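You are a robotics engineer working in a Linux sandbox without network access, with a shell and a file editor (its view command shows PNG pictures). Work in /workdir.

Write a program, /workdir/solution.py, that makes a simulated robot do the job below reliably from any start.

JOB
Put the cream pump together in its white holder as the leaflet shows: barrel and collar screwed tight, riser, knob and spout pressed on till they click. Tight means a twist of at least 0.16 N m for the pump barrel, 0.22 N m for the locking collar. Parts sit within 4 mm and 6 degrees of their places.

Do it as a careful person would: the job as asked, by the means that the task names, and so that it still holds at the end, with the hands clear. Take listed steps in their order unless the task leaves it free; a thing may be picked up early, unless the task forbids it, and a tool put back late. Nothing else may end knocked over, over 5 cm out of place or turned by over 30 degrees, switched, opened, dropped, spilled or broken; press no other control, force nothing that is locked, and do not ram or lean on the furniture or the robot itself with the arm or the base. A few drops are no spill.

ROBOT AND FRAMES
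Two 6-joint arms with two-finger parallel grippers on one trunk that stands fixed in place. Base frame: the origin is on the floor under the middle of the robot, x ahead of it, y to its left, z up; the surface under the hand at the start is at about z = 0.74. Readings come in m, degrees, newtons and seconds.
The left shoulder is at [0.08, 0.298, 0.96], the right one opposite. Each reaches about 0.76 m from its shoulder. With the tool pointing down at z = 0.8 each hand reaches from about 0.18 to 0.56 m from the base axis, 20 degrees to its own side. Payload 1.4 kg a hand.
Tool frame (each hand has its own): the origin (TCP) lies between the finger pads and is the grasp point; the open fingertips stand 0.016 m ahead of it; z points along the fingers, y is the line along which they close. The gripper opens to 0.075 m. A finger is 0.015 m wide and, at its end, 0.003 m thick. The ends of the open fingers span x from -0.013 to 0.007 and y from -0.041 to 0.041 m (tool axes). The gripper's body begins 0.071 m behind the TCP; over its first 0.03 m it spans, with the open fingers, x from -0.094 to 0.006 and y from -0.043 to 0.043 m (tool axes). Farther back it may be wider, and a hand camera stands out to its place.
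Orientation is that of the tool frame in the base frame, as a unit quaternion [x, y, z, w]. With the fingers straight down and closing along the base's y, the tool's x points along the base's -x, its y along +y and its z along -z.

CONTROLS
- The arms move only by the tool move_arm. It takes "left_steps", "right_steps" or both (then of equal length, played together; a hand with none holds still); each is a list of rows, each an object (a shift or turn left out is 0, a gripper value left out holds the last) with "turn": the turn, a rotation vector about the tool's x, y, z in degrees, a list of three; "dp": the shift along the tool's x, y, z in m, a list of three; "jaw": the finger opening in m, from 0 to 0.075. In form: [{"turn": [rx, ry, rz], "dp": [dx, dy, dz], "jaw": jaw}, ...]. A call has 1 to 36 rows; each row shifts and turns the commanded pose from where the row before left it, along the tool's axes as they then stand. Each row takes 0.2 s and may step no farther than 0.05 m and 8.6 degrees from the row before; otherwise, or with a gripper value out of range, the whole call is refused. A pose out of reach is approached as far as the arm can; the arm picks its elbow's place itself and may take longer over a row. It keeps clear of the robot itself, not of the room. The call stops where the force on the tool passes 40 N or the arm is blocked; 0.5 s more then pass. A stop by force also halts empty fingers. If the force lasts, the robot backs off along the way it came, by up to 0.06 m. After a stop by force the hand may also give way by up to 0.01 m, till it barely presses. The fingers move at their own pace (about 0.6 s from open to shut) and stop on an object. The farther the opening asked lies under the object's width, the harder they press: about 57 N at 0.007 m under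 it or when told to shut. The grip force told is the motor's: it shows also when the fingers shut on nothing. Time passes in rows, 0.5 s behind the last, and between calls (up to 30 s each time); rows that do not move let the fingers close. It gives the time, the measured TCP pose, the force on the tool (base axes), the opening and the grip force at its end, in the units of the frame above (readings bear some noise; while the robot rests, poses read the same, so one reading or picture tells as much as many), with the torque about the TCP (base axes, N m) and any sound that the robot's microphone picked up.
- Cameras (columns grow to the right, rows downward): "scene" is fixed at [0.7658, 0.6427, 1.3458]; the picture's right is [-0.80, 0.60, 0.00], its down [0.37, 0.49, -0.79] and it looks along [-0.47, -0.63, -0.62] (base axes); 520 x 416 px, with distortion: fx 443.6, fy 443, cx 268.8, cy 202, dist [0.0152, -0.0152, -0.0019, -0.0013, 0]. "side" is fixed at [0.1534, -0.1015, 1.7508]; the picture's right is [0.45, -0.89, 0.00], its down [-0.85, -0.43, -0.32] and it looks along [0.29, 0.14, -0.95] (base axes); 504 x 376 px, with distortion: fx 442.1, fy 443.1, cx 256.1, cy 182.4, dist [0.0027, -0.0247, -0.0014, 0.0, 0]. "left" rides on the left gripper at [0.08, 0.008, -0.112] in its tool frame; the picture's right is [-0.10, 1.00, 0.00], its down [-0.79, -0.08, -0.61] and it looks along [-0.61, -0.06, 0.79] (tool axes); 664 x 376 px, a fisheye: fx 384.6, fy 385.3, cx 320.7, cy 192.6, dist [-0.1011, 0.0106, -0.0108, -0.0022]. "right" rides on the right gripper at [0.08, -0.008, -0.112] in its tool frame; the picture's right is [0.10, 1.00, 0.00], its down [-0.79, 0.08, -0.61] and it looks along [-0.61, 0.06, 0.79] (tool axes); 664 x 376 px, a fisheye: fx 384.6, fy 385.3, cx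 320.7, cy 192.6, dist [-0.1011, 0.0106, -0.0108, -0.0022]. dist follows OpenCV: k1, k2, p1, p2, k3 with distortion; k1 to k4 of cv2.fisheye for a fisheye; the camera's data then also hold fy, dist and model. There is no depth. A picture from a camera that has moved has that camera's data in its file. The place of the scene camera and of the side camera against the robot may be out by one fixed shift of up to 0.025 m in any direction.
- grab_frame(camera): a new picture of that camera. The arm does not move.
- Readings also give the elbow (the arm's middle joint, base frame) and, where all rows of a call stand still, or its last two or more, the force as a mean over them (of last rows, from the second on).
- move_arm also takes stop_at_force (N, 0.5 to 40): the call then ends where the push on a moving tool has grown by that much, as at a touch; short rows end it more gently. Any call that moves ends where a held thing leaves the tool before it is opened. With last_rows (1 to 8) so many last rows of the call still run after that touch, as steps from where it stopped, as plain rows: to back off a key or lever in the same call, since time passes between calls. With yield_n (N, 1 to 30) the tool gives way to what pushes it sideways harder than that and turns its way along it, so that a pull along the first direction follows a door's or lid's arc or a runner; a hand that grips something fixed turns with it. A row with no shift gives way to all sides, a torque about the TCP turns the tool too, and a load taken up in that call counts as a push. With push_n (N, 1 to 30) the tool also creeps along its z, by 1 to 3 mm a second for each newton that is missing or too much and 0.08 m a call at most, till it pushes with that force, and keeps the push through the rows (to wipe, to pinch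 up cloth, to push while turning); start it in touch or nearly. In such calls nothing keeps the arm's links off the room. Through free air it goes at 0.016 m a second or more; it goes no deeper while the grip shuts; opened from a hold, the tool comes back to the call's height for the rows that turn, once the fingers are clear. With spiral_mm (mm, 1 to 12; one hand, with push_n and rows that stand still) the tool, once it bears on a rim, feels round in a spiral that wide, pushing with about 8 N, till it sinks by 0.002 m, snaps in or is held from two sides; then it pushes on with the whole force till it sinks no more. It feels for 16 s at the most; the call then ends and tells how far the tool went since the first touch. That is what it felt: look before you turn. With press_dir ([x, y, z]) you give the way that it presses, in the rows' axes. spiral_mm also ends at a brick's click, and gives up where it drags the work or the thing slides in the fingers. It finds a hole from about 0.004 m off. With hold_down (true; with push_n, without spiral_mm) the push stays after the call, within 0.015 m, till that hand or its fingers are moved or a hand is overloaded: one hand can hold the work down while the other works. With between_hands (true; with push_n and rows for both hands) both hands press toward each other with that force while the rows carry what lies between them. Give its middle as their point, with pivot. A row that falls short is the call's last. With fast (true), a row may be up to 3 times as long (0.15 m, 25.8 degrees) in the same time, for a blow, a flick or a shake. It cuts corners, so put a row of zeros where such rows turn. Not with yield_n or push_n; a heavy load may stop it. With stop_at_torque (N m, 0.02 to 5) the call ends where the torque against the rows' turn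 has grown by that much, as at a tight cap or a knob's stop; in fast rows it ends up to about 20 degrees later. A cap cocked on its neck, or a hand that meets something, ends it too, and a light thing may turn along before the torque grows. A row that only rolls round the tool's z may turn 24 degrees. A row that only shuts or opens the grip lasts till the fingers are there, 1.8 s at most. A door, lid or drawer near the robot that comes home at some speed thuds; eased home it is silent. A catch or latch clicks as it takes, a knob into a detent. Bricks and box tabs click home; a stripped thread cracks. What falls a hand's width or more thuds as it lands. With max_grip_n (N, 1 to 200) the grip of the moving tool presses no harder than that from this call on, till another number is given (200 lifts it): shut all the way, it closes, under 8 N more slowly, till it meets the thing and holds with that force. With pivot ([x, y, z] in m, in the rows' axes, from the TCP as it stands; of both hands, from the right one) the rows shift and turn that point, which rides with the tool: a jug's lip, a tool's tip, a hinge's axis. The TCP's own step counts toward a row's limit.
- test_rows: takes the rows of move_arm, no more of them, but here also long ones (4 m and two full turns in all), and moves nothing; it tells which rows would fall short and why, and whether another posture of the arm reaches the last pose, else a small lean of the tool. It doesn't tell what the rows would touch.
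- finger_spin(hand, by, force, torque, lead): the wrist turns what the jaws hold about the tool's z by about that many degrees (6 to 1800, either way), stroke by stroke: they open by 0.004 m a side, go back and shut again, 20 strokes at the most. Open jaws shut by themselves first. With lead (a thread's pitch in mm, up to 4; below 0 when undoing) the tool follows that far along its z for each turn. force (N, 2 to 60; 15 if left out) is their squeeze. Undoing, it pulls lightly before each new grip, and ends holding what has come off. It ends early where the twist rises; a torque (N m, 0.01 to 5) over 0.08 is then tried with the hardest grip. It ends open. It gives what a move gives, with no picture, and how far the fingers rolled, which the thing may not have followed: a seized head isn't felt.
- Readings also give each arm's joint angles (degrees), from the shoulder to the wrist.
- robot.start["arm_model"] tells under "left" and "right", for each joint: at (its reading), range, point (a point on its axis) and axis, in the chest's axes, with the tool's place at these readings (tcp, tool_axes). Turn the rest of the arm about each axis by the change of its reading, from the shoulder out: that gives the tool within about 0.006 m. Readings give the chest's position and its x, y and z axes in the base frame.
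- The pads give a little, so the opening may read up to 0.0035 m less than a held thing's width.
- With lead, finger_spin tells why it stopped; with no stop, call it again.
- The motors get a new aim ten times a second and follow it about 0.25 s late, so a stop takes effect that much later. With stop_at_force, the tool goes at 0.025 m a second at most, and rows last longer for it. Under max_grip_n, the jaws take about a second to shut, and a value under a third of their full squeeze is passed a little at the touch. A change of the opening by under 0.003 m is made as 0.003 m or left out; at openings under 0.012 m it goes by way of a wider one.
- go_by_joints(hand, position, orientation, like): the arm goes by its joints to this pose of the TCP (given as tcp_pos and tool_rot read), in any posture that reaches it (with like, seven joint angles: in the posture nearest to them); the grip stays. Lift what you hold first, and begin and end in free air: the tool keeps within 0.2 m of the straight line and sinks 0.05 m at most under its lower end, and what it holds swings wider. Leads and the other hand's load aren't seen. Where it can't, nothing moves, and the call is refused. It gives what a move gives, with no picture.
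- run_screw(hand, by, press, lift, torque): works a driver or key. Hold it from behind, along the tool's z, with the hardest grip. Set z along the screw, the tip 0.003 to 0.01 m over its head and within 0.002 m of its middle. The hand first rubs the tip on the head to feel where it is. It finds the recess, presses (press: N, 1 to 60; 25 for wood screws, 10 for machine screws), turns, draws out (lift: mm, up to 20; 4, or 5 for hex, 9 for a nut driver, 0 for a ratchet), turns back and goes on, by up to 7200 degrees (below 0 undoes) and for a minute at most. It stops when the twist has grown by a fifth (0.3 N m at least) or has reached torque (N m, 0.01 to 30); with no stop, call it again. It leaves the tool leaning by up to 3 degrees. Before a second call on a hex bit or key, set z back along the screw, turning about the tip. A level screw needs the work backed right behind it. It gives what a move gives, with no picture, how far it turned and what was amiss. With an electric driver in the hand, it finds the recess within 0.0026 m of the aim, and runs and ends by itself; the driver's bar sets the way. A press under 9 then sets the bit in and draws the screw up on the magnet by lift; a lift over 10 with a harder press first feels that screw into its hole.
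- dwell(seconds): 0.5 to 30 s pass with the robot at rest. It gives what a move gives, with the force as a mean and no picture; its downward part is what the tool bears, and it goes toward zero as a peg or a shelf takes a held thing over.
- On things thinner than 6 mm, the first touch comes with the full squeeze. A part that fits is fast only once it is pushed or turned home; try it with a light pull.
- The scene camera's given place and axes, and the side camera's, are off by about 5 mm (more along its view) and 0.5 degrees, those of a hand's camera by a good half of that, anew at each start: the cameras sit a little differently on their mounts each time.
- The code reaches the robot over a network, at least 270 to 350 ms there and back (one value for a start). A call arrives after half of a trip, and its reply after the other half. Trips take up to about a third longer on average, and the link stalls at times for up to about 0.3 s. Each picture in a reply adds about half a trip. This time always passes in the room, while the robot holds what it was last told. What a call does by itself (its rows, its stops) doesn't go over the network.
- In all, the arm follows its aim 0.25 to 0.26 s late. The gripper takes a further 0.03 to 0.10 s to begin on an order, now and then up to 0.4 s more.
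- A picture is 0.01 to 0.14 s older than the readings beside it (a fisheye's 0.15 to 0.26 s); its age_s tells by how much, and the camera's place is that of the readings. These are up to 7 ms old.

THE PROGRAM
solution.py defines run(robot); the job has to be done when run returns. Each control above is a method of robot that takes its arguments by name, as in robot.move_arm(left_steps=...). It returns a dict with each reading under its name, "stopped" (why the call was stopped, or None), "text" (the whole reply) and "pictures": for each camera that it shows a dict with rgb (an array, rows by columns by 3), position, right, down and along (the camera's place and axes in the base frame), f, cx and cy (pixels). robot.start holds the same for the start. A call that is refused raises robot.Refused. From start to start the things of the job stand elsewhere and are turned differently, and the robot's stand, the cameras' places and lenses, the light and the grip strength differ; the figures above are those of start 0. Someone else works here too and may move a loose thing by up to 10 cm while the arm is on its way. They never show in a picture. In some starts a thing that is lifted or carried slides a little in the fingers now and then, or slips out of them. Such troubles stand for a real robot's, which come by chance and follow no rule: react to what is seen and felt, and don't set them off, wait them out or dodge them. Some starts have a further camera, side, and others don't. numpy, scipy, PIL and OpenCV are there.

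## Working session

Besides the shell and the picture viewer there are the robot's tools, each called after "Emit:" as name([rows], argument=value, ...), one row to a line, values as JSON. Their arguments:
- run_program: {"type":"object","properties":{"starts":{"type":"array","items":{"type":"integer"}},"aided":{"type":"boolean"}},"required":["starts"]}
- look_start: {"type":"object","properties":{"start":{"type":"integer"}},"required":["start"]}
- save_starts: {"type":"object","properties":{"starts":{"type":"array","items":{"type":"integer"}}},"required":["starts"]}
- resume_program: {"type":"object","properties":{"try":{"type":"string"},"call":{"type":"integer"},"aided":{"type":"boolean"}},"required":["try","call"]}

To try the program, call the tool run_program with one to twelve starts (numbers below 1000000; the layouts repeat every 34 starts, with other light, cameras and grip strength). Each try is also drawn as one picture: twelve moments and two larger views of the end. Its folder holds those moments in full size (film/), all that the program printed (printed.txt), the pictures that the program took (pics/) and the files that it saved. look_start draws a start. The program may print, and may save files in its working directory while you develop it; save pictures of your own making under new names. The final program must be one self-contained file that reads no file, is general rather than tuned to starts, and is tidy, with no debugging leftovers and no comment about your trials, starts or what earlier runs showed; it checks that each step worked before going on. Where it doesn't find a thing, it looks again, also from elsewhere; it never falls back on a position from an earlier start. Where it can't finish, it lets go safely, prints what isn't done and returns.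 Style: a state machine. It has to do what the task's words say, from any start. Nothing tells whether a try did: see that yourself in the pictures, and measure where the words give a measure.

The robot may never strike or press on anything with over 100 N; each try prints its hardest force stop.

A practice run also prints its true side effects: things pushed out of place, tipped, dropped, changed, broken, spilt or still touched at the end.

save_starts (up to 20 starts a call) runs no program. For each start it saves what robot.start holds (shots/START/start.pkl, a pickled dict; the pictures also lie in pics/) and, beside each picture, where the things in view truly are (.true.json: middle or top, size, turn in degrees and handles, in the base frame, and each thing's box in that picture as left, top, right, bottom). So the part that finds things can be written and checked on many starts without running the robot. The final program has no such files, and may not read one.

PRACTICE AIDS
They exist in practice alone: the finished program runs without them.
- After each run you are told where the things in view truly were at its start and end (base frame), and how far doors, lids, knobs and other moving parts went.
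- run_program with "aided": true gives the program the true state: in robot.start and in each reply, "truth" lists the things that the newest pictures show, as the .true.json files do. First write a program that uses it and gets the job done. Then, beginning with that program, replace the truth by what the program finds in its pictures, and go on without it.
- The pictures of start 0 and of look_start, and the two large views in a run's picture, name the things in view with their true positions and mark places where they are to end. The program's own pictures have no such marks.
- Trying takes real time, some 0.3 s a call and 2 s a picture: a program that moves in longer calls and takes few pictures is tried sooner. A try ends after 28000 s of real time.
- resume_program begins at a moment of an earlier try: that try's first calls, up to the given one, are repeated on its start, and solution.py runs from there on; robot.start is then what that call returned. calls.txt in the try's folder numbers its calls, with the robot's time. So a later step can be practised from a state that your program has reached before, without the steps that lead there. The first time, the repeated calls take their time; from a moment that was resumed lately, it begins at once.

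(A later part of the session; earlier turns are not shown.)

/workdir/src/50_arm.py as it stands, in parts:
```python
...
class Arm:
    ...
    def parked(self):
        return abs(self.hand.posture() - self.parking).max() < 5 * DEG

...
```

Emit:
run_program(starts=[34,35,36,37,38,40,41,43,44,46,47,48])

```text
start 34: the program ran to its end; ended at 168 s after 81 calls; force stops 0; side effects: none; picture: runs/032_start34/film.png
truly, at the start (base frame, m): valve body middle [0.329, 0.316, 0.767], turned -8.0 degrees; valve ball middle [0.53, 0.302, 0.755], turned 159.0 degrees; valve ball middle [0.406, 0.387, 0.747], turned 130.0 degrees; return spring middle [0.296, 0.065, 0.767], turned -22.0 degrees; pump plunger middle [0.62, 0.127, 0.777], turned 12.0 degrees; cover plate middle [0.347, -0.291, 0.754], turned 133.0 degrees; pump barrel middle [0.465, 0.327, 0.798], turned -75.0 degrees; riser tube middle [0.452, -0.24, 0.808], turned -81.0 degrees; locking collar middle [0.6, 0.008, 0.75], turned -3.0 degrees; pump knob middle [0.596, -0.149, 0.752], turned 122.0 degrees; pump spout middle [0.465, -0.313, 0.779], turned -81.0 degrees; drying board middle [0.403, -0.248, 0.76], turned -81.0 degrees; drying board middle [0.448, 0.245, 0.752], turned -90.0 degrees; yellow price ticket middle [0.45, -0.729, 0.77], turned -90.0 degrees; green plug middle [0.3, 0.558, 0.747], turned -90.0 degrees; red plug middle [0.384, 0.558, 0.747], turned -90.0 degrees
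truly, at the end (base frame, m): valve body middle [0.487, 0.001, 0.768], turned -90.0 degrees; valve ball middle [0.53, 0.302, 0.755], turned 159.0 degrees; valve ball middle [0.406, 0.387, 0.747], turned 130.0 degrees; return spring middle [0.296, 0.065, 0.767], turned -22.0 degrees; pump plunger middle [0.62, 0.127, 0.777], turned 12.0 degrees; cover plate middle [0.347, -0.291, 0.754], turned 133.0 degrees; pump barrel middle [0.465, 0.327, 0.798], turned -75.0 degrees; riser tube middle [0.452, -0.24, 0.808], turned -81.0 degrees; locking collar middle [0.6, 0.008, 0.75], turned -3.0 degrees; pump knob middle [0.596, -0.149, 0.752], turned 122.0 degrees; pump spout middle [0.465, -0.313, 0.779], turned -81.0 degrees; drying board middle [0.403, -0.248, 0.76], turned -81.0 degrees; drying board middle [0.448, 0.245, 0.752], turned -90.0 degrees; leaflet middle [0.77, 0.115, 0.873], turned -86.0 degrees
81 Traceback (most recent call last):
  File "solution.py", line 2525, in run
    job.PATIENCE=3; job.run()
                    ~~~~~~~^^
  File "solution.py", line 2297, in run
    state = state()
  File "solution.py", line 2467, in g
    r=f(self,*a,**k)
  File "solution.py", line 2361, in check
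    in_sight = self.fitter.measure(self.arm, step)
  File "solution.py", line 2467, in g
    r=f(self,*a,**k)
  File "solution.py", line 2251, in measure
    for attempt in range(arm.partner.parked(), 4):
                   ~~~~~^^^^^^^^^^^^^^^^^^^^^^^^^
TypeError: 'numpy.bool' object cannot be interpreted as an integer

start 35: the program ran to its end; ended at 166 s after 77 calls; force stops 0; side effects: none; picture: runs/032_start35/film.png
truly, at the start (base frame, m): valve body middle [0.315, 0.19, 0.766], turned -165.0 degrees; valve ball middle [0.352, 0.359, 0.755], turned -92.0 degrees; valve ball middle [0.297, 0.274, 0.747], turned -29.0 degrees; return spring middle [0.452, 0.234, 0.775], turned 152.0 degrees; pump plunger middle [0.657, 0.212, 0.777], turned 141.0 degrees; cover plate middle [0.358, -0.433, 0.751], turned -155.0 degrees; pump barrel middle [0.347, -0.005, 0.76], turned -97.0 degrees; riser tube middle [0.476, -0.263, 0.808], turned -87.0 degrees; locking collar middle [0.389, -0.105, 0.75], turned 8.0 degrees; pump knob middle [0.437, -0.177, 0.76], turned -9.0 degrees; pump spout middle [0.48, -0.338, 0.779], turned -87.0 degrees; drying board middle [0.441, 0.262, 0.752], turned -88.0 degrees; drying board middle [0.426, -0.266, 0.76], turned -87.0 degrees; leaflet middle [0.712, -0.137, 0.873], turned -111.0 degrees
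truly, at the end (base frame, m): valve body middle [0.488, 0.001, 0.768], turned -91.0 degrees; valve ball middle [0.352, 0.359, 0.755], turned -92.0 degrees; valve ball middle [0.297, 0.274, 0.747], turned -29.0 degrees; return spring middle [0.452, 0.234, 0.775], turned 152.0 degrees; pump plunger middle [0.657, 0.212, 0.777], turned 141.0 degrees; cover plate middle [0.358, -0.433, 0.751], turned -155.0 degrees; pump barrel middle [0.347, -0.005, 0.76], turned -97.0 degrees; riser tube middle [0.476, -0.263, 0.808], turned -87.0 degrees; locking collar middle [0.389, -0.105, 0.75], turned 8.0 degrees; pump knob middle [0.437, -0.177, 0.76], turned -9.0 degrees; pump spout middle [0.48, -0.338, 0.779], turned -87.0 degrees; leaflet middle [0.712, -0.137, 0.873], turned -111.0 degrees; drying board middle [0.426, -0.266, 0.76], turned -87.0 degrees; drying board middle [0.441, 0.262, 0.752], turned -88.0 degrees
77 Traceback (most recent call last):
  File "solution.py", line 2525, in run
    job.PATIENCE=3; job.run()
                    ~~~~~~~^^
  File "solution.py", line 2297, in run
    state = state()
  File "solution.py", line 2467, in g
    r=f(self,*a,**k)
  File "solution.py", line 2361, in check
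    in_sight = self.fitter.measure(self.arm, step)
  File "solution.py", line 2467, in g
    r=f(self,*a,**k)
  File "solution.py", line 2251, in measure
    for attempt in range(arm.partner.parked(), 4):
                   ~~~~~^^^^^^^^^^^^^^^^^^^^^^^^^
TypeError: 'numpy.bool' object cannot be interpreted as an integer

start 36: the program ran to its end; ended at 171 s after 72 calls; force stops 0; side effects: none; picture: runs/032_start36/film.png
truly, at the start (base frame, m): valve body middle [0.208, 0.12, 0.76], turned 82.0 degrees; valve ball middle [0.43, 0.278, 0.755], turned -11.0 degrees; valve ball middle [0.389, 0.223, 0.755], turned 179.0 degrees; return spring middle [0.275, -0.072, 0.767], turned 178.0 degrees; pump plunger middle [0.413, 0.052, 0.777], turned 55.0 degrees; cover plate middle [0.227, -0.223, 0.754], turned 83.0 degrees; pump barrel middle [0.253, 0.017, 0.76], turned 174.0 degrees; riser tube middle [0.342, -0.287, 0.808], turned -100.0 degrees; locking collar middle [0.571, -0.338, 0.75], turned 48.0 degrees; pump knob middle [0.463, -0.345, 0.752], turned 136.0 degrees; pump spout middle [0.329, -0.361, 0.779], turned -100.0 degrees; drying board middle [0.292, -0.278, 0.76], turned -100.0 degrees; drying board middle [0.366, 0.232, 0.752], turned -99.0 degrees; leaflet middle [0.633, -0.014, 0.873], turned -80.0 degrees
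truly, at the end (base frame, m): valve body middle [0.388, -0.049, 0.768], turned -89.0 degrees; valve ball middle [0.43, 0.278, 0.755], turned -11.0 degrees; valve ball middle [0.389, 0.223, 0.755], turned 179.0 degrees; return spring middle [0.275, -0.072, 0.767], turned 178.0 degrees; pump plunger middle [0.413, 0.052, 0.777], turned 55.0 degrees; cover plate middle [0.227, -0.223, 0.754], turned 83.0 degrees; pump barrel middle [0.253, 0.017, 0.76], turned 174.0 degrees; riser tube middle [0.342, -0.287, 0.808], turned -100.0 degrees; locking collar middle [0.571, -0.338, 0.75], turned 48.0 degrees; pump knob middle [0.463, -0.345, 0.752], turned 136.0 degrees; pump spout middle [0.329, -0.361, 0.779], turned -100.0 degrees; drying board middle [0.292, -0.278, 0.76], turned -100.0 degrees; leaflet middle [0.633, -0.014, 0.873], turned -80.0 degrees; drying board middle [0.366, 0.232, 0.752], turned -99.0 degrees
72 Traceback (most recent call last):
  File "solution.py", line 2525, in run
    job.PATIENCE=3; job.run()
                    ~~~~~~~^^
  File "solution.py", line 2297, in run
    state = state()
  File "solution.py", line 2467, in g
    r=f(self,*a,**k)
  File "solution.py", line 2361, in check
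    in_sight = self.fitter.measure(self.arm, step)
  File "solution.py", line 2467, in g
    r=f(self,*a,**k)
  File "solution.py", line 2251, in measure
    for attempt in range(arm.partner.parked(), 4):
                   ~~~~~^^^^^^^^^^^^^^^^^^^^^^^^^
TypeError: 'numpy.bool' object cannot be interpreted as an integer

start 37: the program ran to its end; ended at 320 s after 164 calls; force stops 0; side effects: none; picture: runs/032_start37/film.png
truly, at the start (base frame, m): valve body middle [0.698, 0.367, 0.76], turned 70.0 degrees; valve ball middle [0.507, 0.213, 0.755], turned 92.0 degrees; valve ball middle [0.451, 0.115, 0.764], turned 22.0 degrees; return spring middle [0.602, 0.351, 0.767], turned -8.0 degrees; pump plunger middle [0.296, 0.294, 0.777], turned -149.0 degrees; cover plate middle [0.469, -0.379, 0.746], turned 24.0 degrees; pump barrel middle [0.548, 0.136, 0.76], turned -115.0 degrees; riser tube middle [0.437, -0.18, 0.808], turned -89.0 degrees; locking collar middle [0.355, 0.105, 0.75], turned 91.0 degrees; pump knob middle [0.567, -0.027, 0.752], turned 143.0 degrees; pump spout middle [0.439, -0.255, 0.779], turned -89.0 degrees; green plug middle [0.3, 0.608, 0.747], turned -90.0 degrees; drying board middle [0.387, -0.18, 0.76], turned -89.0 degrees; red plug middle [0.384, 0.608, 0.747], turned -90.0 degrees; blue plug middle [0.342, 0.678, 0.747], turned -90.0 degrees; yellow price ticket middle [0.45, -0.679, 0.77], turned -90.0 degrees
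truly, at the end (base frame, m): valve body middle [0.488, 0.051, 0.768], turned -90.0 degrees; valve ball middle [0.507, 0.213, 0.755], turned 91.0 degrees; valve ball middle [0.405, 0.229, 0.755], turned -173.0 degrees; return spring middle [0.602, 0.351, 0.767], turned -8.0 degrees; pump plunger middle [0.296, 0.294, 0.777], turned -149.0 degrees; cover plate middle [0.469, -0.379, 0.746], turned 24.0 degrees; pump barrel middle [0.548, 0.136, 0.76], turned -115.0 degrees; riser tube middle [0.437, -0.18, 0.808], turned -89.0 degrees; locking collar middle [0.355, 0.105, 0.75], turned 91.0 degrees; pump knob middle [0.567, -0.027, 0.752], turned 143.0 degrees; pump spout middle [0.439, -0.255, 0.779], turned -89.0 degrees; drying board middle [0.387, -0.18, 0.76], turned -89.0 degrees; leaflet middle [0.774, -0.003, 0.873], turned -75.0 degrees; drying board middle [0.448, 0.295, 0.752], turned -90.0 degrees
164 Traceback (most recent call last):
  File "solution.py", line 2525, in run
    job.PATIENCE=3; job.run()
                    ~~~~~~~^^
  File "solution.py", line 2297, in run
    state = state()
  File "solution.py", line 2467, in g
    r=f(self,*a,**k)
  File "solution.py", line 2361, in check
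    in_sight = self.fitter.measure(self.arm, step)
  File "solution.py", line 2467, in g
    r=f(self,*a,**k)
  File "solution.py", line 2251, in measure
    for attempt in range(arm.partner.parked(), 4):
                   ~~~~~^^^^^^^^^^^^^^^^^^^^^^^^^
TypeError: 'numpy.bool' object cannot be interpreted as an integer

start 38: the program ran to its end; ended at 179 s after 80 calls; force stops 0; side effects: none; picture: runs/032_start38/film.png
truly, at the start (base frame, m): valve body middle [0.459, 0.206, 0.765], turned -61.0 degrees; valve ball middle [0.35, 0.054, 0.747], turned 155.0 degrees; valve ball middle [0.518, 0.042, 0.747], turned -41.0 degrees; return spring middle [0.506, -0.085, 0.767], turned 45.0 degrees; pump plunger middle [0.47, -0.006, 0.777], turned -44.0 degrees; cover plate middle [0.242, -0.267, 0.754], turned -33.0 degrees; pump barrel middle [0.48, 0.106, 0.763], turned 30.0 degrees; riser tube middle [0.398, -0.3, 0.808], turned -90.0 degrees; locking collar middle [0.499, -0.194, 0.75], turned 63.0 degrees; pump knob middle [0.208, -0.375, 0.752], turned 44.0 degrees; pump spout middle [0.399, -0.375, 0.779], turned -90.0 degrees; drying board middle [0.334, 0.188, 0.752], turned -84.0 degrees; drying board middle [0.348, -0.3, 0.76], turned -90.0 degrees; leaflet middle [0.69, -0.083, 0.873], turned -79.0 degrees
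truly, at the end (base frame, m): valve body middle [0.388, -0.048, 0.768], turned -90.0 degrees; valve ball middle [0.35, 0.054, 0.747], turned 155.0 degrees; valve ball middle [0.518, 0.042, 0.747], turned -41.0 degrees; return spring middle [0.506, -0.085, 0.767], turned 45.0 degrees; pump plunger middle [0.47, -0.006, 0.777], turned -44.0 degrees; cover plate middle [0.242, -0.267, 0.754], turned -33.0 degrees; pump barrel middle [0.479, 0.104, 0.763], turned 24.0 degrees; riser tube middle [0.398, -0.3, 0.808], turned -90.0 degrees; locking collar middle [0.499, -0.194, 0.75], turned 63.0 degrees; pump knob middle [0.208, -0.375, 0.752], turned 44.0 degrees; pump spout middle [0.399, -0.375, 0.779], turned -90.0 degrees; leaflet middle [0.69, -0.083, 0.873], turned -79.0 degrees; drying board middle [0.348, -0.3, 0.76], turned -90.0 degrees; drying board middle [0.334, 0.188, 0.752], turned -84.0 degrees
80 Traceback (most recent call last):
  File "solution.py", line 2525, in run
    job.PATIENCE=3; job.run()
                    ~~~~~~~^^
  File "solution.py", line 2297, in run
    state = state()
  File "solution.py", line 2467, in g
    r=f(self,*a,**k)
  File "solution.py", line 2361, in check
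    in_sight = self.fitter.measure(self.arm, step)
  File "solution.py", line 2467, in g
    r=f(self,*a,**k)
  File "solution.py", line 2251, in measure
    for attempt in range(arm.partner.parked(), 4):
                   ~~~~~^^^^^^^^^^^^^^^^^^^^^^^^^
TypeError: 'numpy.bool' object cannot be interpreted as an integer

start 40: the program ran to its end; ended at 301 s after 154 calls; force stops 0; side effects: none; picture: runs/032_start40/film.png
truly, at the start (base frame, m): valve body middle [0.373, 0.248, 0.768], turned 99.0 degrees; valve ball middle [0.517, -0.005, 0.747], turned 58.0 degrees; valve ball middle [0.453, 0.293, 0.747], turned 63.0 degrees; return spring middle [0.58, -0.101, 0.767], turned -95.0 degrees; pump plunger middle [0.549, 0.261, 0.777], turned 114.0 degrees; cover plate middle [0.55, -0.387, 0.746], turned 108.0 degrees; pump barrel middle [0.214, 0.044, 0.761], turned 17.0 degrees; riser tube middle [0.424, -0.325, 0.808], turned -97.0 degrees; locking collar middle [0.353, -0.323, 0.758], turned 39.0 degrees; pump knob middle [0.363, -0.49, 0.752], turned 65.0 degrees; pump spout middle [0.416, -0.4, 0.779], turned -97.0 degrees; drying board middle [0.398, 0.145, 0.752], turned -90.0 degrees; drying board middle [0.374, -0.32, 0.76], turned -97.0 degrees; red plug middle [0.334, 0.458, 0.747], turned -90.0 degrees; green plug middle [0.25, 0.458, 0.747], turned -90.0 degrees; leaflet middle [0.729, -0.166, 0.873], turned -92.0 degrees
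truly, at the end (base frame, m): valve body middle [0.437, -0.099, 0.768], turned -90.0 degrees; valve ball middle [0.517, -0.005, 0.747], turned 58.0 degrees; valve ball middle [0.453, 0.293, 0.747], turned 63.0 degrees; return spring middle [0.58, -0.101, 0.767], turned -95.0 degrees; pump plunger middle [0.549, 0.261, 0.777], turned 114.0 degrees; cover plate middle [0.55, -0.387, 0.746], turned 108.0 degrees; pump barrel middle [0.214, 0.044, 0.761], turned 17.0 degrees; riser tube middle [0.424, -0.325, 0.808], turned -97.0 degrees; locking collar middle [0.353, -0.323, 0.758], turned 39.0 degrees; pump knob middle [0.363, -0.49, 0.752], turned 65.0 degrees; pump spout middle [0.416, -0.4, 0.779], turned -97.0 degrees; drying board middle [0.374, -0.32, 0.76], turned -97.0 degrees; leaflet middle [0.729, -0.166, 0.873], turned -92.0 degrees; drying board middle [0.398, 0.145, 0.752], turned -90.0 degrees
154 Traceback (most recent call last):
  File "solution.py", line 2525, in run
    job.PATIENCE=3; job.run()
                    ~~~~~~~^^
  File "solution.py", line 2297, in run
    state = state()
  File "solution.py", line 2467, in g
    r=f(self,*a,**k)
  File "solution.py", line 2361, in check
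    in_sight = self.fitter.measure(self.arm, step)
  File "solution.py", line 2467, in g
    r=f(self,*a,**k)
  File "solution.py", line 2251, in measure
    for attempt in range(arm.partner.parked(), 4):
                   ~~~~~^^^^^^^^^^^^^^^^^^^^^^^^^
TypeError: 'numpy.bool' object cannot be interpreted as an integer

start 41: the program ran to its end; ended at 167 s after 67 calls; force stops 0; side effects: none; picture: runs/032_start41/film.png
truly, at the start (base frame, m): valve body middle [0.298, 0.166, 0.76], turned 93.0 degrees; valve ball middle [0.411, 0.109, 0.755], turned -117.0 degrees; valve ball middle [0.393, 0.19, 0.755], turned 60.0 degrees; return spring middle [0.321, 0.056, 0.752], turned -91.0 degrees; pump plunger middle [0.391, 0.314, 0.777], turned 126.0 degrees; cover plate middle [0.42, -0.252, 0.754], turned -46.0 degrees; pump barrel middle [0.347, -0.099, 0.76], turned 24.0 degrees; riser tube middle [0.534, -0.342, 0.808], turned -102.0 degrees; locking collar middle [0.607, -0.124, 0.75], turned 81.0 degrees; pump knob middle [0.523, -0.274, 0.76], turned -89.0 degrees; pump spout middle [0.519, -0.415, 0.779], turned -102.0 degrees; drying board middle [0.455, 0.145, 0.752], turned -91.0 degrees; drying board middle [0.485, -0.331, 0.76], turned -102.0 degrees; green plug middle [0.3, 0.458, 0.747], turned -90.0 degrees; red plug middle [0.384, 0.458, 0.747], turned -90.0 degrees
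truly, at the end (base frame, m): valve body middle [0.488, -0.099, 0.768], turned -90.0 degrees; valve ball middle [0.411, 0.109, 0.755], turned -117.0 degrees; valve ball middle [0.393, 0.19, 0.755], turned 60.0 degrees; return spring middle [0.321, 0.056, 0.752], turned -91.0 degrees; pump plunger middle [0.391, 0.314, 0.777], turned 126.0 degrees; cover plate middle [0.42, -0.252, 0.754], turned -46.0 degrees; pump barrel middle [0.347, -0.099, 0.76], turned 24.0 degrees; riser tube middle [0.534, -0.342, 0.808], turned -102.0 degrees; locking collar middle [0.607, -0.124, 0.75], turned 81.0 degrees; pump knob middle [0.523, -0.274, 0.76], turned -89.0 degrees; pump spout middle [0.519, -0.415, 0.779], turned -102.0 degrees; drying board middle [0.455, 0.145, 0.752], turned -91.0 degrees; drying board middle [0.485, -0.331, 0.76], turned -102.0 degrees; leaflet middle [0.792, -0.096, 0.873], turned -96.0 degrees
67 Traceback (most recent call last):
  File "solution.py", line 2525, in run
    job.PATIENCE=3; job.run()
                    ~~~~~~~^^
  File "solution.py", line 2297, in run
    state = state()
  File "solution.py", line 2467, in g
    r=f(self,*a,**k)
  File "solution.py", line 2361, in check
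    in_sight = self.fitter.measure(self.arm, step)
  File "solution.py", line 2467, in g
    r=f(self,*a,**k)
  File "solution.py", line 2251, in measure
    for attempt in range(arm.partner.parked(), 4):
                   ~~~~~^^^^^^^^^^^^^^^^^^^^^^^^^
TypeError: 'numpy.bool' object cannot be interpreted as an integer

start 43: the program ran to its end; ended at 139 s after 52 calls; force stops 0; side effects: pump valve is still touched; picture: runs/032_start43/film.png
truly, at the start (base frame, m): valve body middle [0.301, 0.231, 0.768], turned -55.0 degrees; valve ball middle [0.435, -0.055, 0.755], turned 130.0 degrees; valve ball middle [0.556, 0.242, 0.747], turned 117.0 degrees; return spring middle [0.353, 0.019, 0.767], turned 96.0 degrees; pump plunger middle [0.35, -0.119, 0.777], turned 116.0 degrees; cover plate middle [0.55, -0.443, 0.751], turned 6.0 degrees; pump barrel middle [0.555, -0.039, 0.76], turned -179.0 degrees; riser tube middle [0.472, -0.322, 0.808], turned -100.0 degrees; locking collar middle [0.285, -0.117, 0.75], turned -2.0 degrees; pump knob middle [0.258, -0.365, 0.752], turned 87.0 degrees; pump spout middle [0.46, -0.396, 0.779], turned -100.0 degrees; drying board middle [0.396, 0.196, 0.752], turned -79.0 degrees; drying board middle [0.423, -0.313, 0.76], turned -100.0 degrees; green plug middle [0.25, 0.458, 0.747], turned -90.0 degrees
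truly, at the end (base frame, m): valve body middle [0.3, 0.228, 0.788], turned -54.0 degrees; valve ball middle [0.435, -0.055, 0.755], turned 130.0 degrees; valve ball middle [0.556, 0.242, 0.747], turned 117.0 degrees; return spring middle [0.353, 0.019, 0.767], turned 96.0 degrees; pump plunger middle [0.35, -0.119, 0.777], turned 116.0 degrees; cover plate middle [0.55, -0.443, 0.751], turned 6.0 degrees; pump barrel middle [0.555, -0.039, 0.76], turned -179.0 degrees; riser tube middle [0.472, -0.322, 0.808], turned -100.0 degrees; locking collar middle [0.285, -0.117, 0.75], turned -2.0 degrees; pump knob middle [0.258, -0.365, 0.752], turned 87.0 degrees; pump spout middle [0.46, -0.396, 0.779], turned -100.0 degrees; drying board middle [0.396, 0.196, 0.752], turned -79.0 degrees; red plug middle [0.334, 0.458, 0.747], turned -90.0 degrees; green plug middle [0.25, 0.458, 0.747], turned -90.0 degrees; blue plug middle [0.292, 0.528, 0.747], turned -90.0 degrees; yellow plug middle [0.376, 0.528, 0.747], turned -90.0 degrees
52 Setback: no free way for the right arm.
52 Setback: no free way for the right arm.
52 Setback: no free way for the right arm.
52 Setback: no free way for the right arm.
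52 Setback: no free way for the right arm.
52 Setback: no free way for the right arm.
52 Setback: no free way for the right arm.
52 Not done: body, first ball, second ball, barrel, riser, spring, plunger, cover, collar, knob, spout

start 44: the program ran to its end; ended at 230 s after 125 calls; force stops 0; side effects: none; picture: runs/032_start44/film.png
truly, at the start (base frame, m): valve body middle [0.305, -0.037, 0.764], turned -106.0 degrees; valve ball middle [0.224, 0.274, 0.755], turned -48.0 degrees; valve ball middle [0.372, 0.19, 0.755], turned 119.0 degrees; return spring middle [0.528, 0.353, 0.767], turned -76.0 degrees; pump plunger middle [0.207, 0.022, 0.777], turned -5.0 degrees; cover plate middle [0.6, -0.343, 0.746], turned -178.0 degrees; pump barrel middle [0.499, 0.116, 0.76], turned 72.0 degrees; riser tube middle [0.386, -0.237, 0.808], turned -86.0 degrees; locking collar middle [0.247, -0.401, 0.75], turned -154.0 degrees; pump knob middle [0.232, -0.318, 0.757], turned 19.0 degrees; pump spout middle [0.391, -0.312, 0.779], turned -86.0 degrees; drying board middle [0.336, -0.24, 0.76], turned -86.0 degrees; drying board middle [0.307, 0.277, 0.752], turned -87.0 degrees; leaflet middle [0.697, -0.02, 0.873], turned -84.0 degrees
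truly, at the end (base frame, m): valve body middle [0.387, 0.001, 0.768], turned -90.0 degrees; valve ball middle [0.224, 0.274, 0.755], turned -48.0 degrees; valve ball middle [0.372, 0.19, 0.755], turned 119.0 degrees; return spring middle [0.528, 0.353, 0.767], turned -76.0 degrees; pump plunger middle [0.207, 0.022, 0.777], turned -5.0 degrees; cover plate middle [0.6, -0.343, 0.746], turned -178.0 degrees; pump barrel middle [0.499, 0.116, 0.76], turned 72.0 degrees; riser tube middle [0.386, -0.237, 0.808], turned -86.0 degrees; locking collar middle [0.247, -0.401, 0.75], turned -154.0 degrees; pump knob middle [0.232, -0.318, 0.757], turned 19.0 degrees; pump spout middle [0.391, -0.312, 0.779], turned -86.0 degrees; drying board middle [0.307, 0.277, 0.752], turned -87.0 degrees; drying board middle [0.336, -0.24, 0.76], turned -86.0 degrees; leaflet middle [0.697, -0.02, 0.873], turned -84.0 degrees
125 Traceback (most recent call last):
  File "solution.py", line 2525, in run
    job.PATIENCE=3; job.run()
                    ~~~~~~~^^
  File "solution.py", line 2297, in run
    state = state()
  File "solution.py", line 2467, in g
    r=f(self,*a,**k)
  File "solution.py", line 2361, in check
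    in_sight = self.fitter.measure(self.arm, step)
  File "solution.py", line 2467, in g
    r=f(self,*a,**k)
  File "solution.py", line 2251, in measure
    for attempt in range(arm.partner.parked(), 4):
                   ~~~~~^^^^^^^^^^^^^^^^^^^^^^^^^
TypeError: 'numpy.bool' object cannot be interpreted as an integer

start 46: the program ran to its end; ended at 195 s after 89 calls; force stops 0; side effects: none; picture: runs/032_start46/film.png
truly, at the start (base frame, m): valve body middle [0.322, 0.273, 0.766], turned -61.0 degrees; valve ball middle [0.583, 0.31, 0.747], turned 70.0 degrees; valve ball middle [0.53, 0.259, 0.755], turned 3.0 degrees; return spring middle [0.571, 0.075, 0.767], turned -87.0 degrees; pump plunger middle [0.635, 0.386, 0.777], turned -135.0 degrees; cover plate middle [0.31, -0.341, 0.751], turned 73.0 degrees; pump barrel middle [0.314, -0.029, 0.76], turned -48.0 degrees; riser tube middle [0.486, -0.254, 0.808], turned -91.0 degrees; locking collar middle [0.642, -0.331, 0.75], turned 34.0 degrees; pump knob middle [0.559, -0.116, 0.752], turned 26.0 degrees; pump spout middle [0.486, -0.329, 0.779], turned -91.0 degrees; green plug middle [0.3, 0.558, 0.747], turned -90.0 degrees; red plug middle [0.384, 0.558, 0.747], turned -90.0 degrees; blue plug middle [0.342, 0.628, 0.747], turned -90.0 degrees; yellow plug middle [0.426, 0.628, 0.747], turned -90.0 degrees; drying board middle [0.436, -0.253, 0.76], turned -91.0 degrees
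truly, at the end (base frame, m): valve body middle [0.489, 0.0, 0.768], turned -90.0 degrees; valve ball middle [0.583, 0.31, 0.747], turned 70.0 degrees; valve ball middle [0.53, 0.259, 0.755], turned 3.0 degrees; return spring middle [0.571, 0.075, 0.767], turned -87.0 degrees; pump plunger middle [0.635, 0.386, 0.777], turned -135.0 degrees; pump barrel middle [0.314, -0.029, 0.76], turned -48.0 degrees; riser tube middle [0.486, -0.254, 0.808], turned -91.0 degrees; locking collar middle [0.642, -0.331, 0.75], turned 34.0 degrees; pump knob middle [0.559, -0.116, 0.752], turned 26.0 degrees; pump spout middle [0.486, -0.329, 0.779], turned -91.0 degrees; drying board middle [0.436, -0.253, 0.76], turned -91.0 degrees; leaflet middle [0.763, 0.083, 0.873], turned -77.0 degrees; drying board middle [0.448, 0.245, 0.752], turned -90.0 degrees
89 Traceback (most recent call last):
  File "solution.py", line 2525, in run
    job.PATIENCE=3; job.run()
                    ~~~~~~~^^
  File "solution.py", line 2297, in run
    state = state()
  File "solution.py", line 2467, in g
    r=f(self,*a,**k)
  File "solution.py", line 2361, in check
    in_sight = self.fitter.measure(self.arm, step)
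  File "solution.py", line 2467, in g
    r=f(self,*a,**k)
  File "solution.py", line 2251, in measure
    for attempt in range(arm.partner.parked(), 4):
                   ~~~~~^^^^^^^^^^^^^^^^^^^^^^^^^
TypeError: 'numpy.bool' object cannot be interpreted as an integer

start 47: the program ran to its end; ended at 219 s after 105 calls; force stops 0; side effects: none; picture: runs/032_start47/film.png
truly, at the start (base frame, m): valve body middle [0.555, 0.352, 0.765], turned 101.0 degrees; valve ball middle [0.358, 0.29, 0.747], turned -177.0 degrees; valve ball middle [0.346, 0.206, 0.747], turned -81.0 degrees; return spring middle [0.64, -0.07, 0.767], turned 147.0 degrees; pump plunger middle [0.635, 0.371, 0.777], turned -137.0 degrees; cover plate middle [0.38, -0.273, 0.753], turned -3.0 degrees; pump barrel middle [0.441, -0.117, 0.76], turned -133.0 degrees; riser tube middle [0.548, -0.3, 0.808], turned -90.0 degrees; locking collar middle [0.34, -0.031, 0.75], turned -87.0 degrees; pump knob middle [0.487, -0.445, 0.752], turned -75.0 degrees; pump spout middle [0.549, -0.375, 0.779], turned -90.0 degrees; drying board middle [0.515, 0.175, 0.752], turned -84.0 degrees; drying board middle [0.498, -0.3, 0.76], turned -90.0 degrees; green plug middle [0.35, 0.508, 0.747], turned -90.0 degrees
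truly, at the end (base frame, m): valve body middle [0.538, -0.049, 0.768], turned -90.0 degrees; valve ball middle [0.358, 0.29, 0.747], turned -177.0 degrees; valve ball middle [0.346, 0.206, 0.747], turned -81.0 degrees; return spring middle [0.64, -0.07, 0.767], turned 147.0 degrees; pump plunger middle [0.635, 0.371, 0.777], turned -137.0 degrees; cover plate middle [0.38, -0.273, 0.753], turned -3.0 degrees; pump barrel middle [0.441, -0.117, 0.76], turned -133.0 degrees; riser tube middle [0.548, -0.3, 0.808], turned -90.0 degrees; locking collar middle [0.34, -0.031, 0.75], turned -87.0 degrees; pump knob middle [0.487, -0.445, 0.752], turned -75.0 degrees; pump spout middle [0.549, -0.375, 0.779], turned -90.0 degrees; drying board middle [0.515, 0.175, 0.752], turned -84.0 degrees; drying board middle [0.498, -0.3, 0.76], turned -90.0 degrees; leaflet middle [0.778, -0.007, 0.873], turned -90.0 degrees
105 Traceback (most recent call last):
  File "solution.py", line 2525, in run
    job.PATIENCE=3; job.run()
                    ~~~~~~~^^
  File "solution.py", line 2297, in run
    state = state()
  File "solution.py", line 2467, in g
    r=f(self,*a,**k)
  File "solution.py", line 2361, in check
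    in_sight = self.fitter.measure(self.arm, step)
  File "solution.py", line 2467, in g
    r=f(self,*a,**k)
  File "solution.py", line 2251, in measure
    for attempt in range(arm.partner.parked(), 4):
                   ~~~~~^^^^^^^^^^^^^^^^^^^^^^^^^
TypeError: 'numpy.bool' object cannot be interpreted as an integer

start 48: the program ran to its end; ended at 297 s after 117 calls; force stops 0; side effects: none; picture: runs/032_start48/film.png
truly, at the start (base frame, m): valve body middle [0.282, -0.036, 0.76], turned -28.0 degrees; valve ball middle [0.41, 0.132, 0.755], turned -83.0 degrees; valve ball middle [0.442, 0.107, 0.755], turned -70.0 degrees; return spring middle [0.549, -0.123, 0.767], turned 133.0 degrees; pump plunger middle [0.371, 0.182, 0.785], turned 75.0 degrees; cover plate middle [0.565, -0.229, 0.746], turned -68.0 degrees; pump barrel middle [0.568, 0.193, 0.76], turned 81.0 degrees; riser tube middle [0.433, -0.376, 0.808], turned -95.0 degrees; locking collar middle [0.32, -0.18, 0.75], turned -138.0 degrees; pump knob middle [0.458, -0.201, 0.752], turned -30.0 degrees; pump spout middle [0.426, -0.451, 0.779], turned -95.0 degrees; green plug middle [0.25, 0.458, 0.747], turned -90.0 degrees; red plug middle [0.334, 0.458, 0.747], turned -90.0 degrees; blue plug middle [0.292, 0.528, 0.747], turned -90.0 degrees; yellow plug middle [0.376, 0.528, 0.747], turned -90.0 degrees; drying board middle [0.383, -0.371, 0.76], turned -95.0 degrees
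truly, at the end (base frame, m): valve body middle [0.438, -0.1, 0.768], turned -90.0 degrees; valve ball middle [0.41, 0.132, 0.755], turned -83.0 degrees; valve ball middle [0.442, 0.107, 0.755], turned -70.0 degrees; return spring middle [0.549, -0.123, 0.767], turned 133.0 degrees; pump plunger middle [0.371, 0.182, 0.785], turned 75.0 degrees; cover plate middle [0.565, -0.229, 0.746], turned -68.0 degrees; pump barrel middle [0.568, 0.193, 0.76], turned 81.0 degrees; riser tube middle [0.433, -0.376, 0.808], turned -95.0 degrees; locking collar middle [0.32, -0.18, 0.75], turned -138.0 degrees; pump knob middle [0.458, -0.201, 0.752], turned -30.0 degrees; pump spout middle [0.426, -0.451, 0.779], turned -95.0 degrees; drying board middle [0.382, 0.158, 0.752], turned -94.0 degrees; drying board middle [0.383, -0.371, 0.76], turned -95.0 degrees; leaflet middle [0.749, -0.117, 0.873], turned -86.0 degrees
117 Traceback (most recent call last):
  File "solution.py", line 2525, in run
    job.PATIENCE=3; job.run()
                    ~~~~~~~^^
  File "solution.py", line 2297, in run
    state = state()
  File "solution.py", line 2467, in g
    r=f(self,*a,**k)
  File "solution.py", line 2361, in check
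    in_sight = self.fitter.measure(self.arm, step)
  File "solution.py", line 2467, in g
    r=f(self,*a,**k)
  File "solution.py", line 2251, in measure
    for attempt in range(arm.partner.parked(), 4):
                   ~~~~~^^^^^^^^^^^^^^^^^^^^^^^^^
TypeError: 'numpy.bool' object cannot be interpreted as an integer
```

```bash
cd /workdir && sed -i 's/return abs(self.hand.posture() - self.parking).max() < 5 \* DEG/return bool(abs(self.hand.posture() - self.parking).max() < 5 * DEG)/' src/50_arm.py && cat dev/log.py dev/snap.py && cat runs/032_start43/notes.txt | cut -c1-200 | head -50
```

```text
# ---- dev logging wrapper ----
import functools
def rel(a,b): return (to_twist(inverse(a)@b)/spread(1,1)).round(1)
VERBOSE=False
def note(*a):
    LOG.append(('note',CALLS[0],' '.join(map(str,a))))
_print=print
def print(*a):
    note('PRINT',*a); _print(CALLS[0],*a)
def wrap(cls,name,pre=None,post=None):
    f=getattr(cls,name)
    @functools.wraps(f)
    def g(self,*a,**k):
        if pre: pre(self,*a,**k)
        r=f(self,*a,**k)
        if post: post(r,self,*a,**k)
        return r
    setattr(cls,name,g)
def tilt(t): return angle_between(t[:3,2],-EZ)/DEG
def where(t): p=t.pose(); return '%s %s t%.0f y%.0f'%(t.name,(t.centre()*1e3).round(),angle_between(p[:3,2],EZ)/DEG,heading(p[:3,0])/DEG) if t.known else t.name+' UNKNOWN'
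class Pk(pickle.Pickler):
    def persistent_id(s,o):
        if isinstance(o,Spy): return 'ROBOT'
        if isinstance(o,type) and o.__name__=='Refused': return 'REFUSED'
        if isinstance(o,(Shape,Step)) or (isinstance(o,type) and o.__module__==Shape.__module__):
            for k,v in globals().items():
                if v is o: return k
            for i,v in enumerate(STEPS):
                if v is o: return 'STEPS[%d]'%i
        return None
def freeze(job,state):
    import io
    for a in job.fitter.arms.values(): a.reply={k:v for k,v in a.reply.items() if k!='pictures'}
    b=io.BytesIO(); Pk(b).dump(job); LOG.append(('snap',CALLS[0],state,b.getvalue()))
def thaw(data,robot):
    import io
    class U(pickle.Unpickler):
        def persistent_load(s,k): return robot if k=='ROBOT' else robot.Refused if k=='REFUSED' else eval(k)
        def find_class(s,m,n): return globals()[n] if n in globals() and not m.startswith(('numpy','builtins')) else super().find_class(m,n)
    return U(io.BytesIO(data)).load()
def state_pre(name):
    def pre(job):
        note('==',name,job.step.part if job.steps else '','t=%.0f cpu=%.0f'%(max(a.reply.get('time_s',0) for a in job.fitter.arms.values()),time.process_time()))
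        if name in ('plan','insert','fasten','check','survey','recover'): freeze(job,name)
    return pre
for _n,_f in list(vars(Job).items()):
    if callable(_f) and _n not in ('__init__','run','free_hands') and _f.__code__.co_argcount==1: wrap(Job,_n,state_pre(_n))
def plan_post(r,job):
    c=job.carry
    if c: note('  plan',where(job.thing),'|',c.hand.name,'cost %.1f'%c.cost,'at',c.grasp.point*1e3,'tilt %.0f>%.0f'%(tilt(job.thing.pose()@c.grasp.tool),tilt(c.goal@c.grasp.tool)),'seat' if c.to_seat else ('to',(c.goal[:3,3]*1e3).round(),c.goal[2,2].round(1)))
wrap(Job,'plan',None,plan_post)
wrap(Handler,'survey',None,lambda r,s,*a,**k:[note('    ',where(t)) for t in s.things.values()])
def learn_post(r,w,view,*things):
    note('    look',view.hand.name[0],*['%s %.2f/%.0f'%(t.name,f.share,f.expected) for t,f in zip(things,r)],rel(things[0].pose(),things[-1].pose()) if len(things)>1 else rel(np.eye(4),things[0].local) if things and things[0].held() else where(things[0]) if things else '')
wrap(World,'learn',None,learn_post)
wrap(Handler,'sees',None,lambda r,*a,**k: r or note('    NOT SEEN'))
def arm_state(arm): return 'strain %s F %s gap %.1f'%((arm.strain()/MM).round(1),arm.force().round(),arm.hand.gap*1e3)
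def seat_state(s,arm,step): return '%s %s'%(rel(s.seat_of(step),s.things[step.part].pose()),arm_state(arm))
for _n in ('align','offer','lower','feel','peck','screw','press','measure'):
    wrap(Fitter,_n,(lambda n:lambda s,arm,step,*a,**k:note('  >',n,seat_state(s,arm,step)) if n in ('feel','peck') else None)(_n),(lambda n:lambda r,s,arm,step,*a,**k:note('  <',n,r,seat_state(s,arm,step)))(_n))
wrap(Handler,'grip',None,lambda r,s,arm,thing,grasp:note('  < grip',arm_state(arm),'off',rel(inverse(grasp.tool),thing.local)))
wrap(Handler,'watch',None,lambda r,s,arm,*a,**k:note('  < watch',arm.name,r))
wrap(Arm,'torque_about',None,lambda r,arm,p:LOG.append(('torque',CALLS[0],r)))
RESUME=None
def run(robot):
    robot=Spy(robot)
    try:
        if RESUME:
            L=pickle.load(open(f'/workdir/runs/{RESUME[0]}/log.pkl','rb')); e=[e for e in L if e[0]=='snap' and e[1]==RESUME[1] and e[2]==RESUME[2]][0]
            job=thaw(e[3],robot); CALLS[0]=RESUME[1]; del L
            job.start=getattr(job,RESUME[2])
        else: job=Job(robot)
        job.PATIENCE=3; job.run()
    except BaseException: print(traceback.format_exc()[-900:])
    save_log(); open('notes.txt','w').write(''.join('%d %s\n'%e[1:] for e in LOG if e[0]=='note'))
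from view import *
import io
def thaw(L,call,state=None,robot=None):
    e=[e for e in L if e[0]=='snap' and e[1]==call and state in (None,e[2])][-1]
    class U(pickle.Unpickler):
        def persistent_load(s,k): return robot if k=='ROBOT' else Exception if k=='REFUSED' else eval(k)
        def find_class(s,m,n): return globals()[n] if n in globals() and not m.startswith(('numpy','builtins')) else super().find_class(m,n)
    return U(io.BytesIO(e[3])).load()
def tilt(t): return angle_between(t[:3,2],-EZ)/DEG
def topview(W,centre,size=0.3,n=430):
    ter=W.terrain(); g=np.moveaxis(np.mgrid[size/2:-size/2:n*1j,size/2:-size/2:n*1j],0,-1)+centre[:2]
    h=ter.floors(g)[...,0]; return cv2.applyColorMap(np.uint8(np.clip(np.sqrt(np.maximum(h-TABLE,0)/0.2),0,1)*255),cv2.COLORMAP_TURBO)[...,::-1].copy()
def at_call(W,L,n):
    r=[e for e in L if e[0]=='call' and e[1]<=n and e[2]=='move_arm'][-1][4]
    for name,h in W.hands.items(): h.arrive(pose(Rotation.from_quat(r[name+'_tool_rot']).as_matrix(),r[name+'_tcp_pos']),r[name+'_finger_gap'])
0 == start body t=0 cpu=1
4 == survey body t=4 cpu=1
42      holder [439. -99. 748.] t1 y-90
42      left board [395. 197. 744.] t0 y-78
42      right board [ 425. -315.  744.] t0 y-100
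42      leaflet [757. -58. 872.] t1 y-97
42      body [299. 230. 769.] t1 y-54
42      first ball [399. 285. 754.] t0 y0
42      second ball [556. 244. 747.] t0 y0
42      barrel [557. -39. 761.] t90 y1
42      riser [ 475. -323.  811.] t1 y0
42      spring [353.  17. 768.] t0 y0
42      plunger [ 351. -120.  777.] t0 y-0
42      cover [ 553. -445.  753.] t8 y6
42      collar [ 287. -118.  749.] t0 y-0
42      knob [ 258. -368.  750.] t0 y-0
42      spout [ 462. -398.  779.] t2 y-100
42 == plan body t=93 cpu=59
42   plan body [299. 230. 769.] t1 y-54 | right cost 2.3 at [35.  0. 33.] tilt 31>30 seat
42 == fetch body t=93 cpu=63
44     look r body 0.61/96 body [299. 232. 769.] t0 y-54
47     look r body 0.58/118 body [299. 232. 769.] t0 y-54
49     look r body 0.59/116 body [299. 232. 769.] t0 y-54
50   < grip strain [ 0.1 -0.2 -0. ] F [-5. -8.  0.] gap 31.6 off [ 0.1  0.   0.  -0.4  0.6 -0.5]
52     look r body 0.54/115 [139.6 -80.6 -36.9   1.   30.4  46.2]
52 == insert body t=139 cpu=64
52 PRINT Setback: no free way for the right arm.
52 == recover body t=139 cpu=64
52 PRINT Setback: no free way for the right arm.
52 == recover body t=139 cpu=64
52 PRINT Setback: no free way for the right arm.
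52 == recover body t=139 cpu=64
52 PRINT Setback: no free way for the right arm.
52 == finish body t=139 cpu=64
52 PRINT Setback: no free way for the right arm.
52 PRINT Setback: no free way for the right arm.
52 PRINT Setback: no free way for the right arm.
52 PRINT Not done: body, first ball, second ball, barrel, riser, spring, plunger, cover, collar, knob, spout
```

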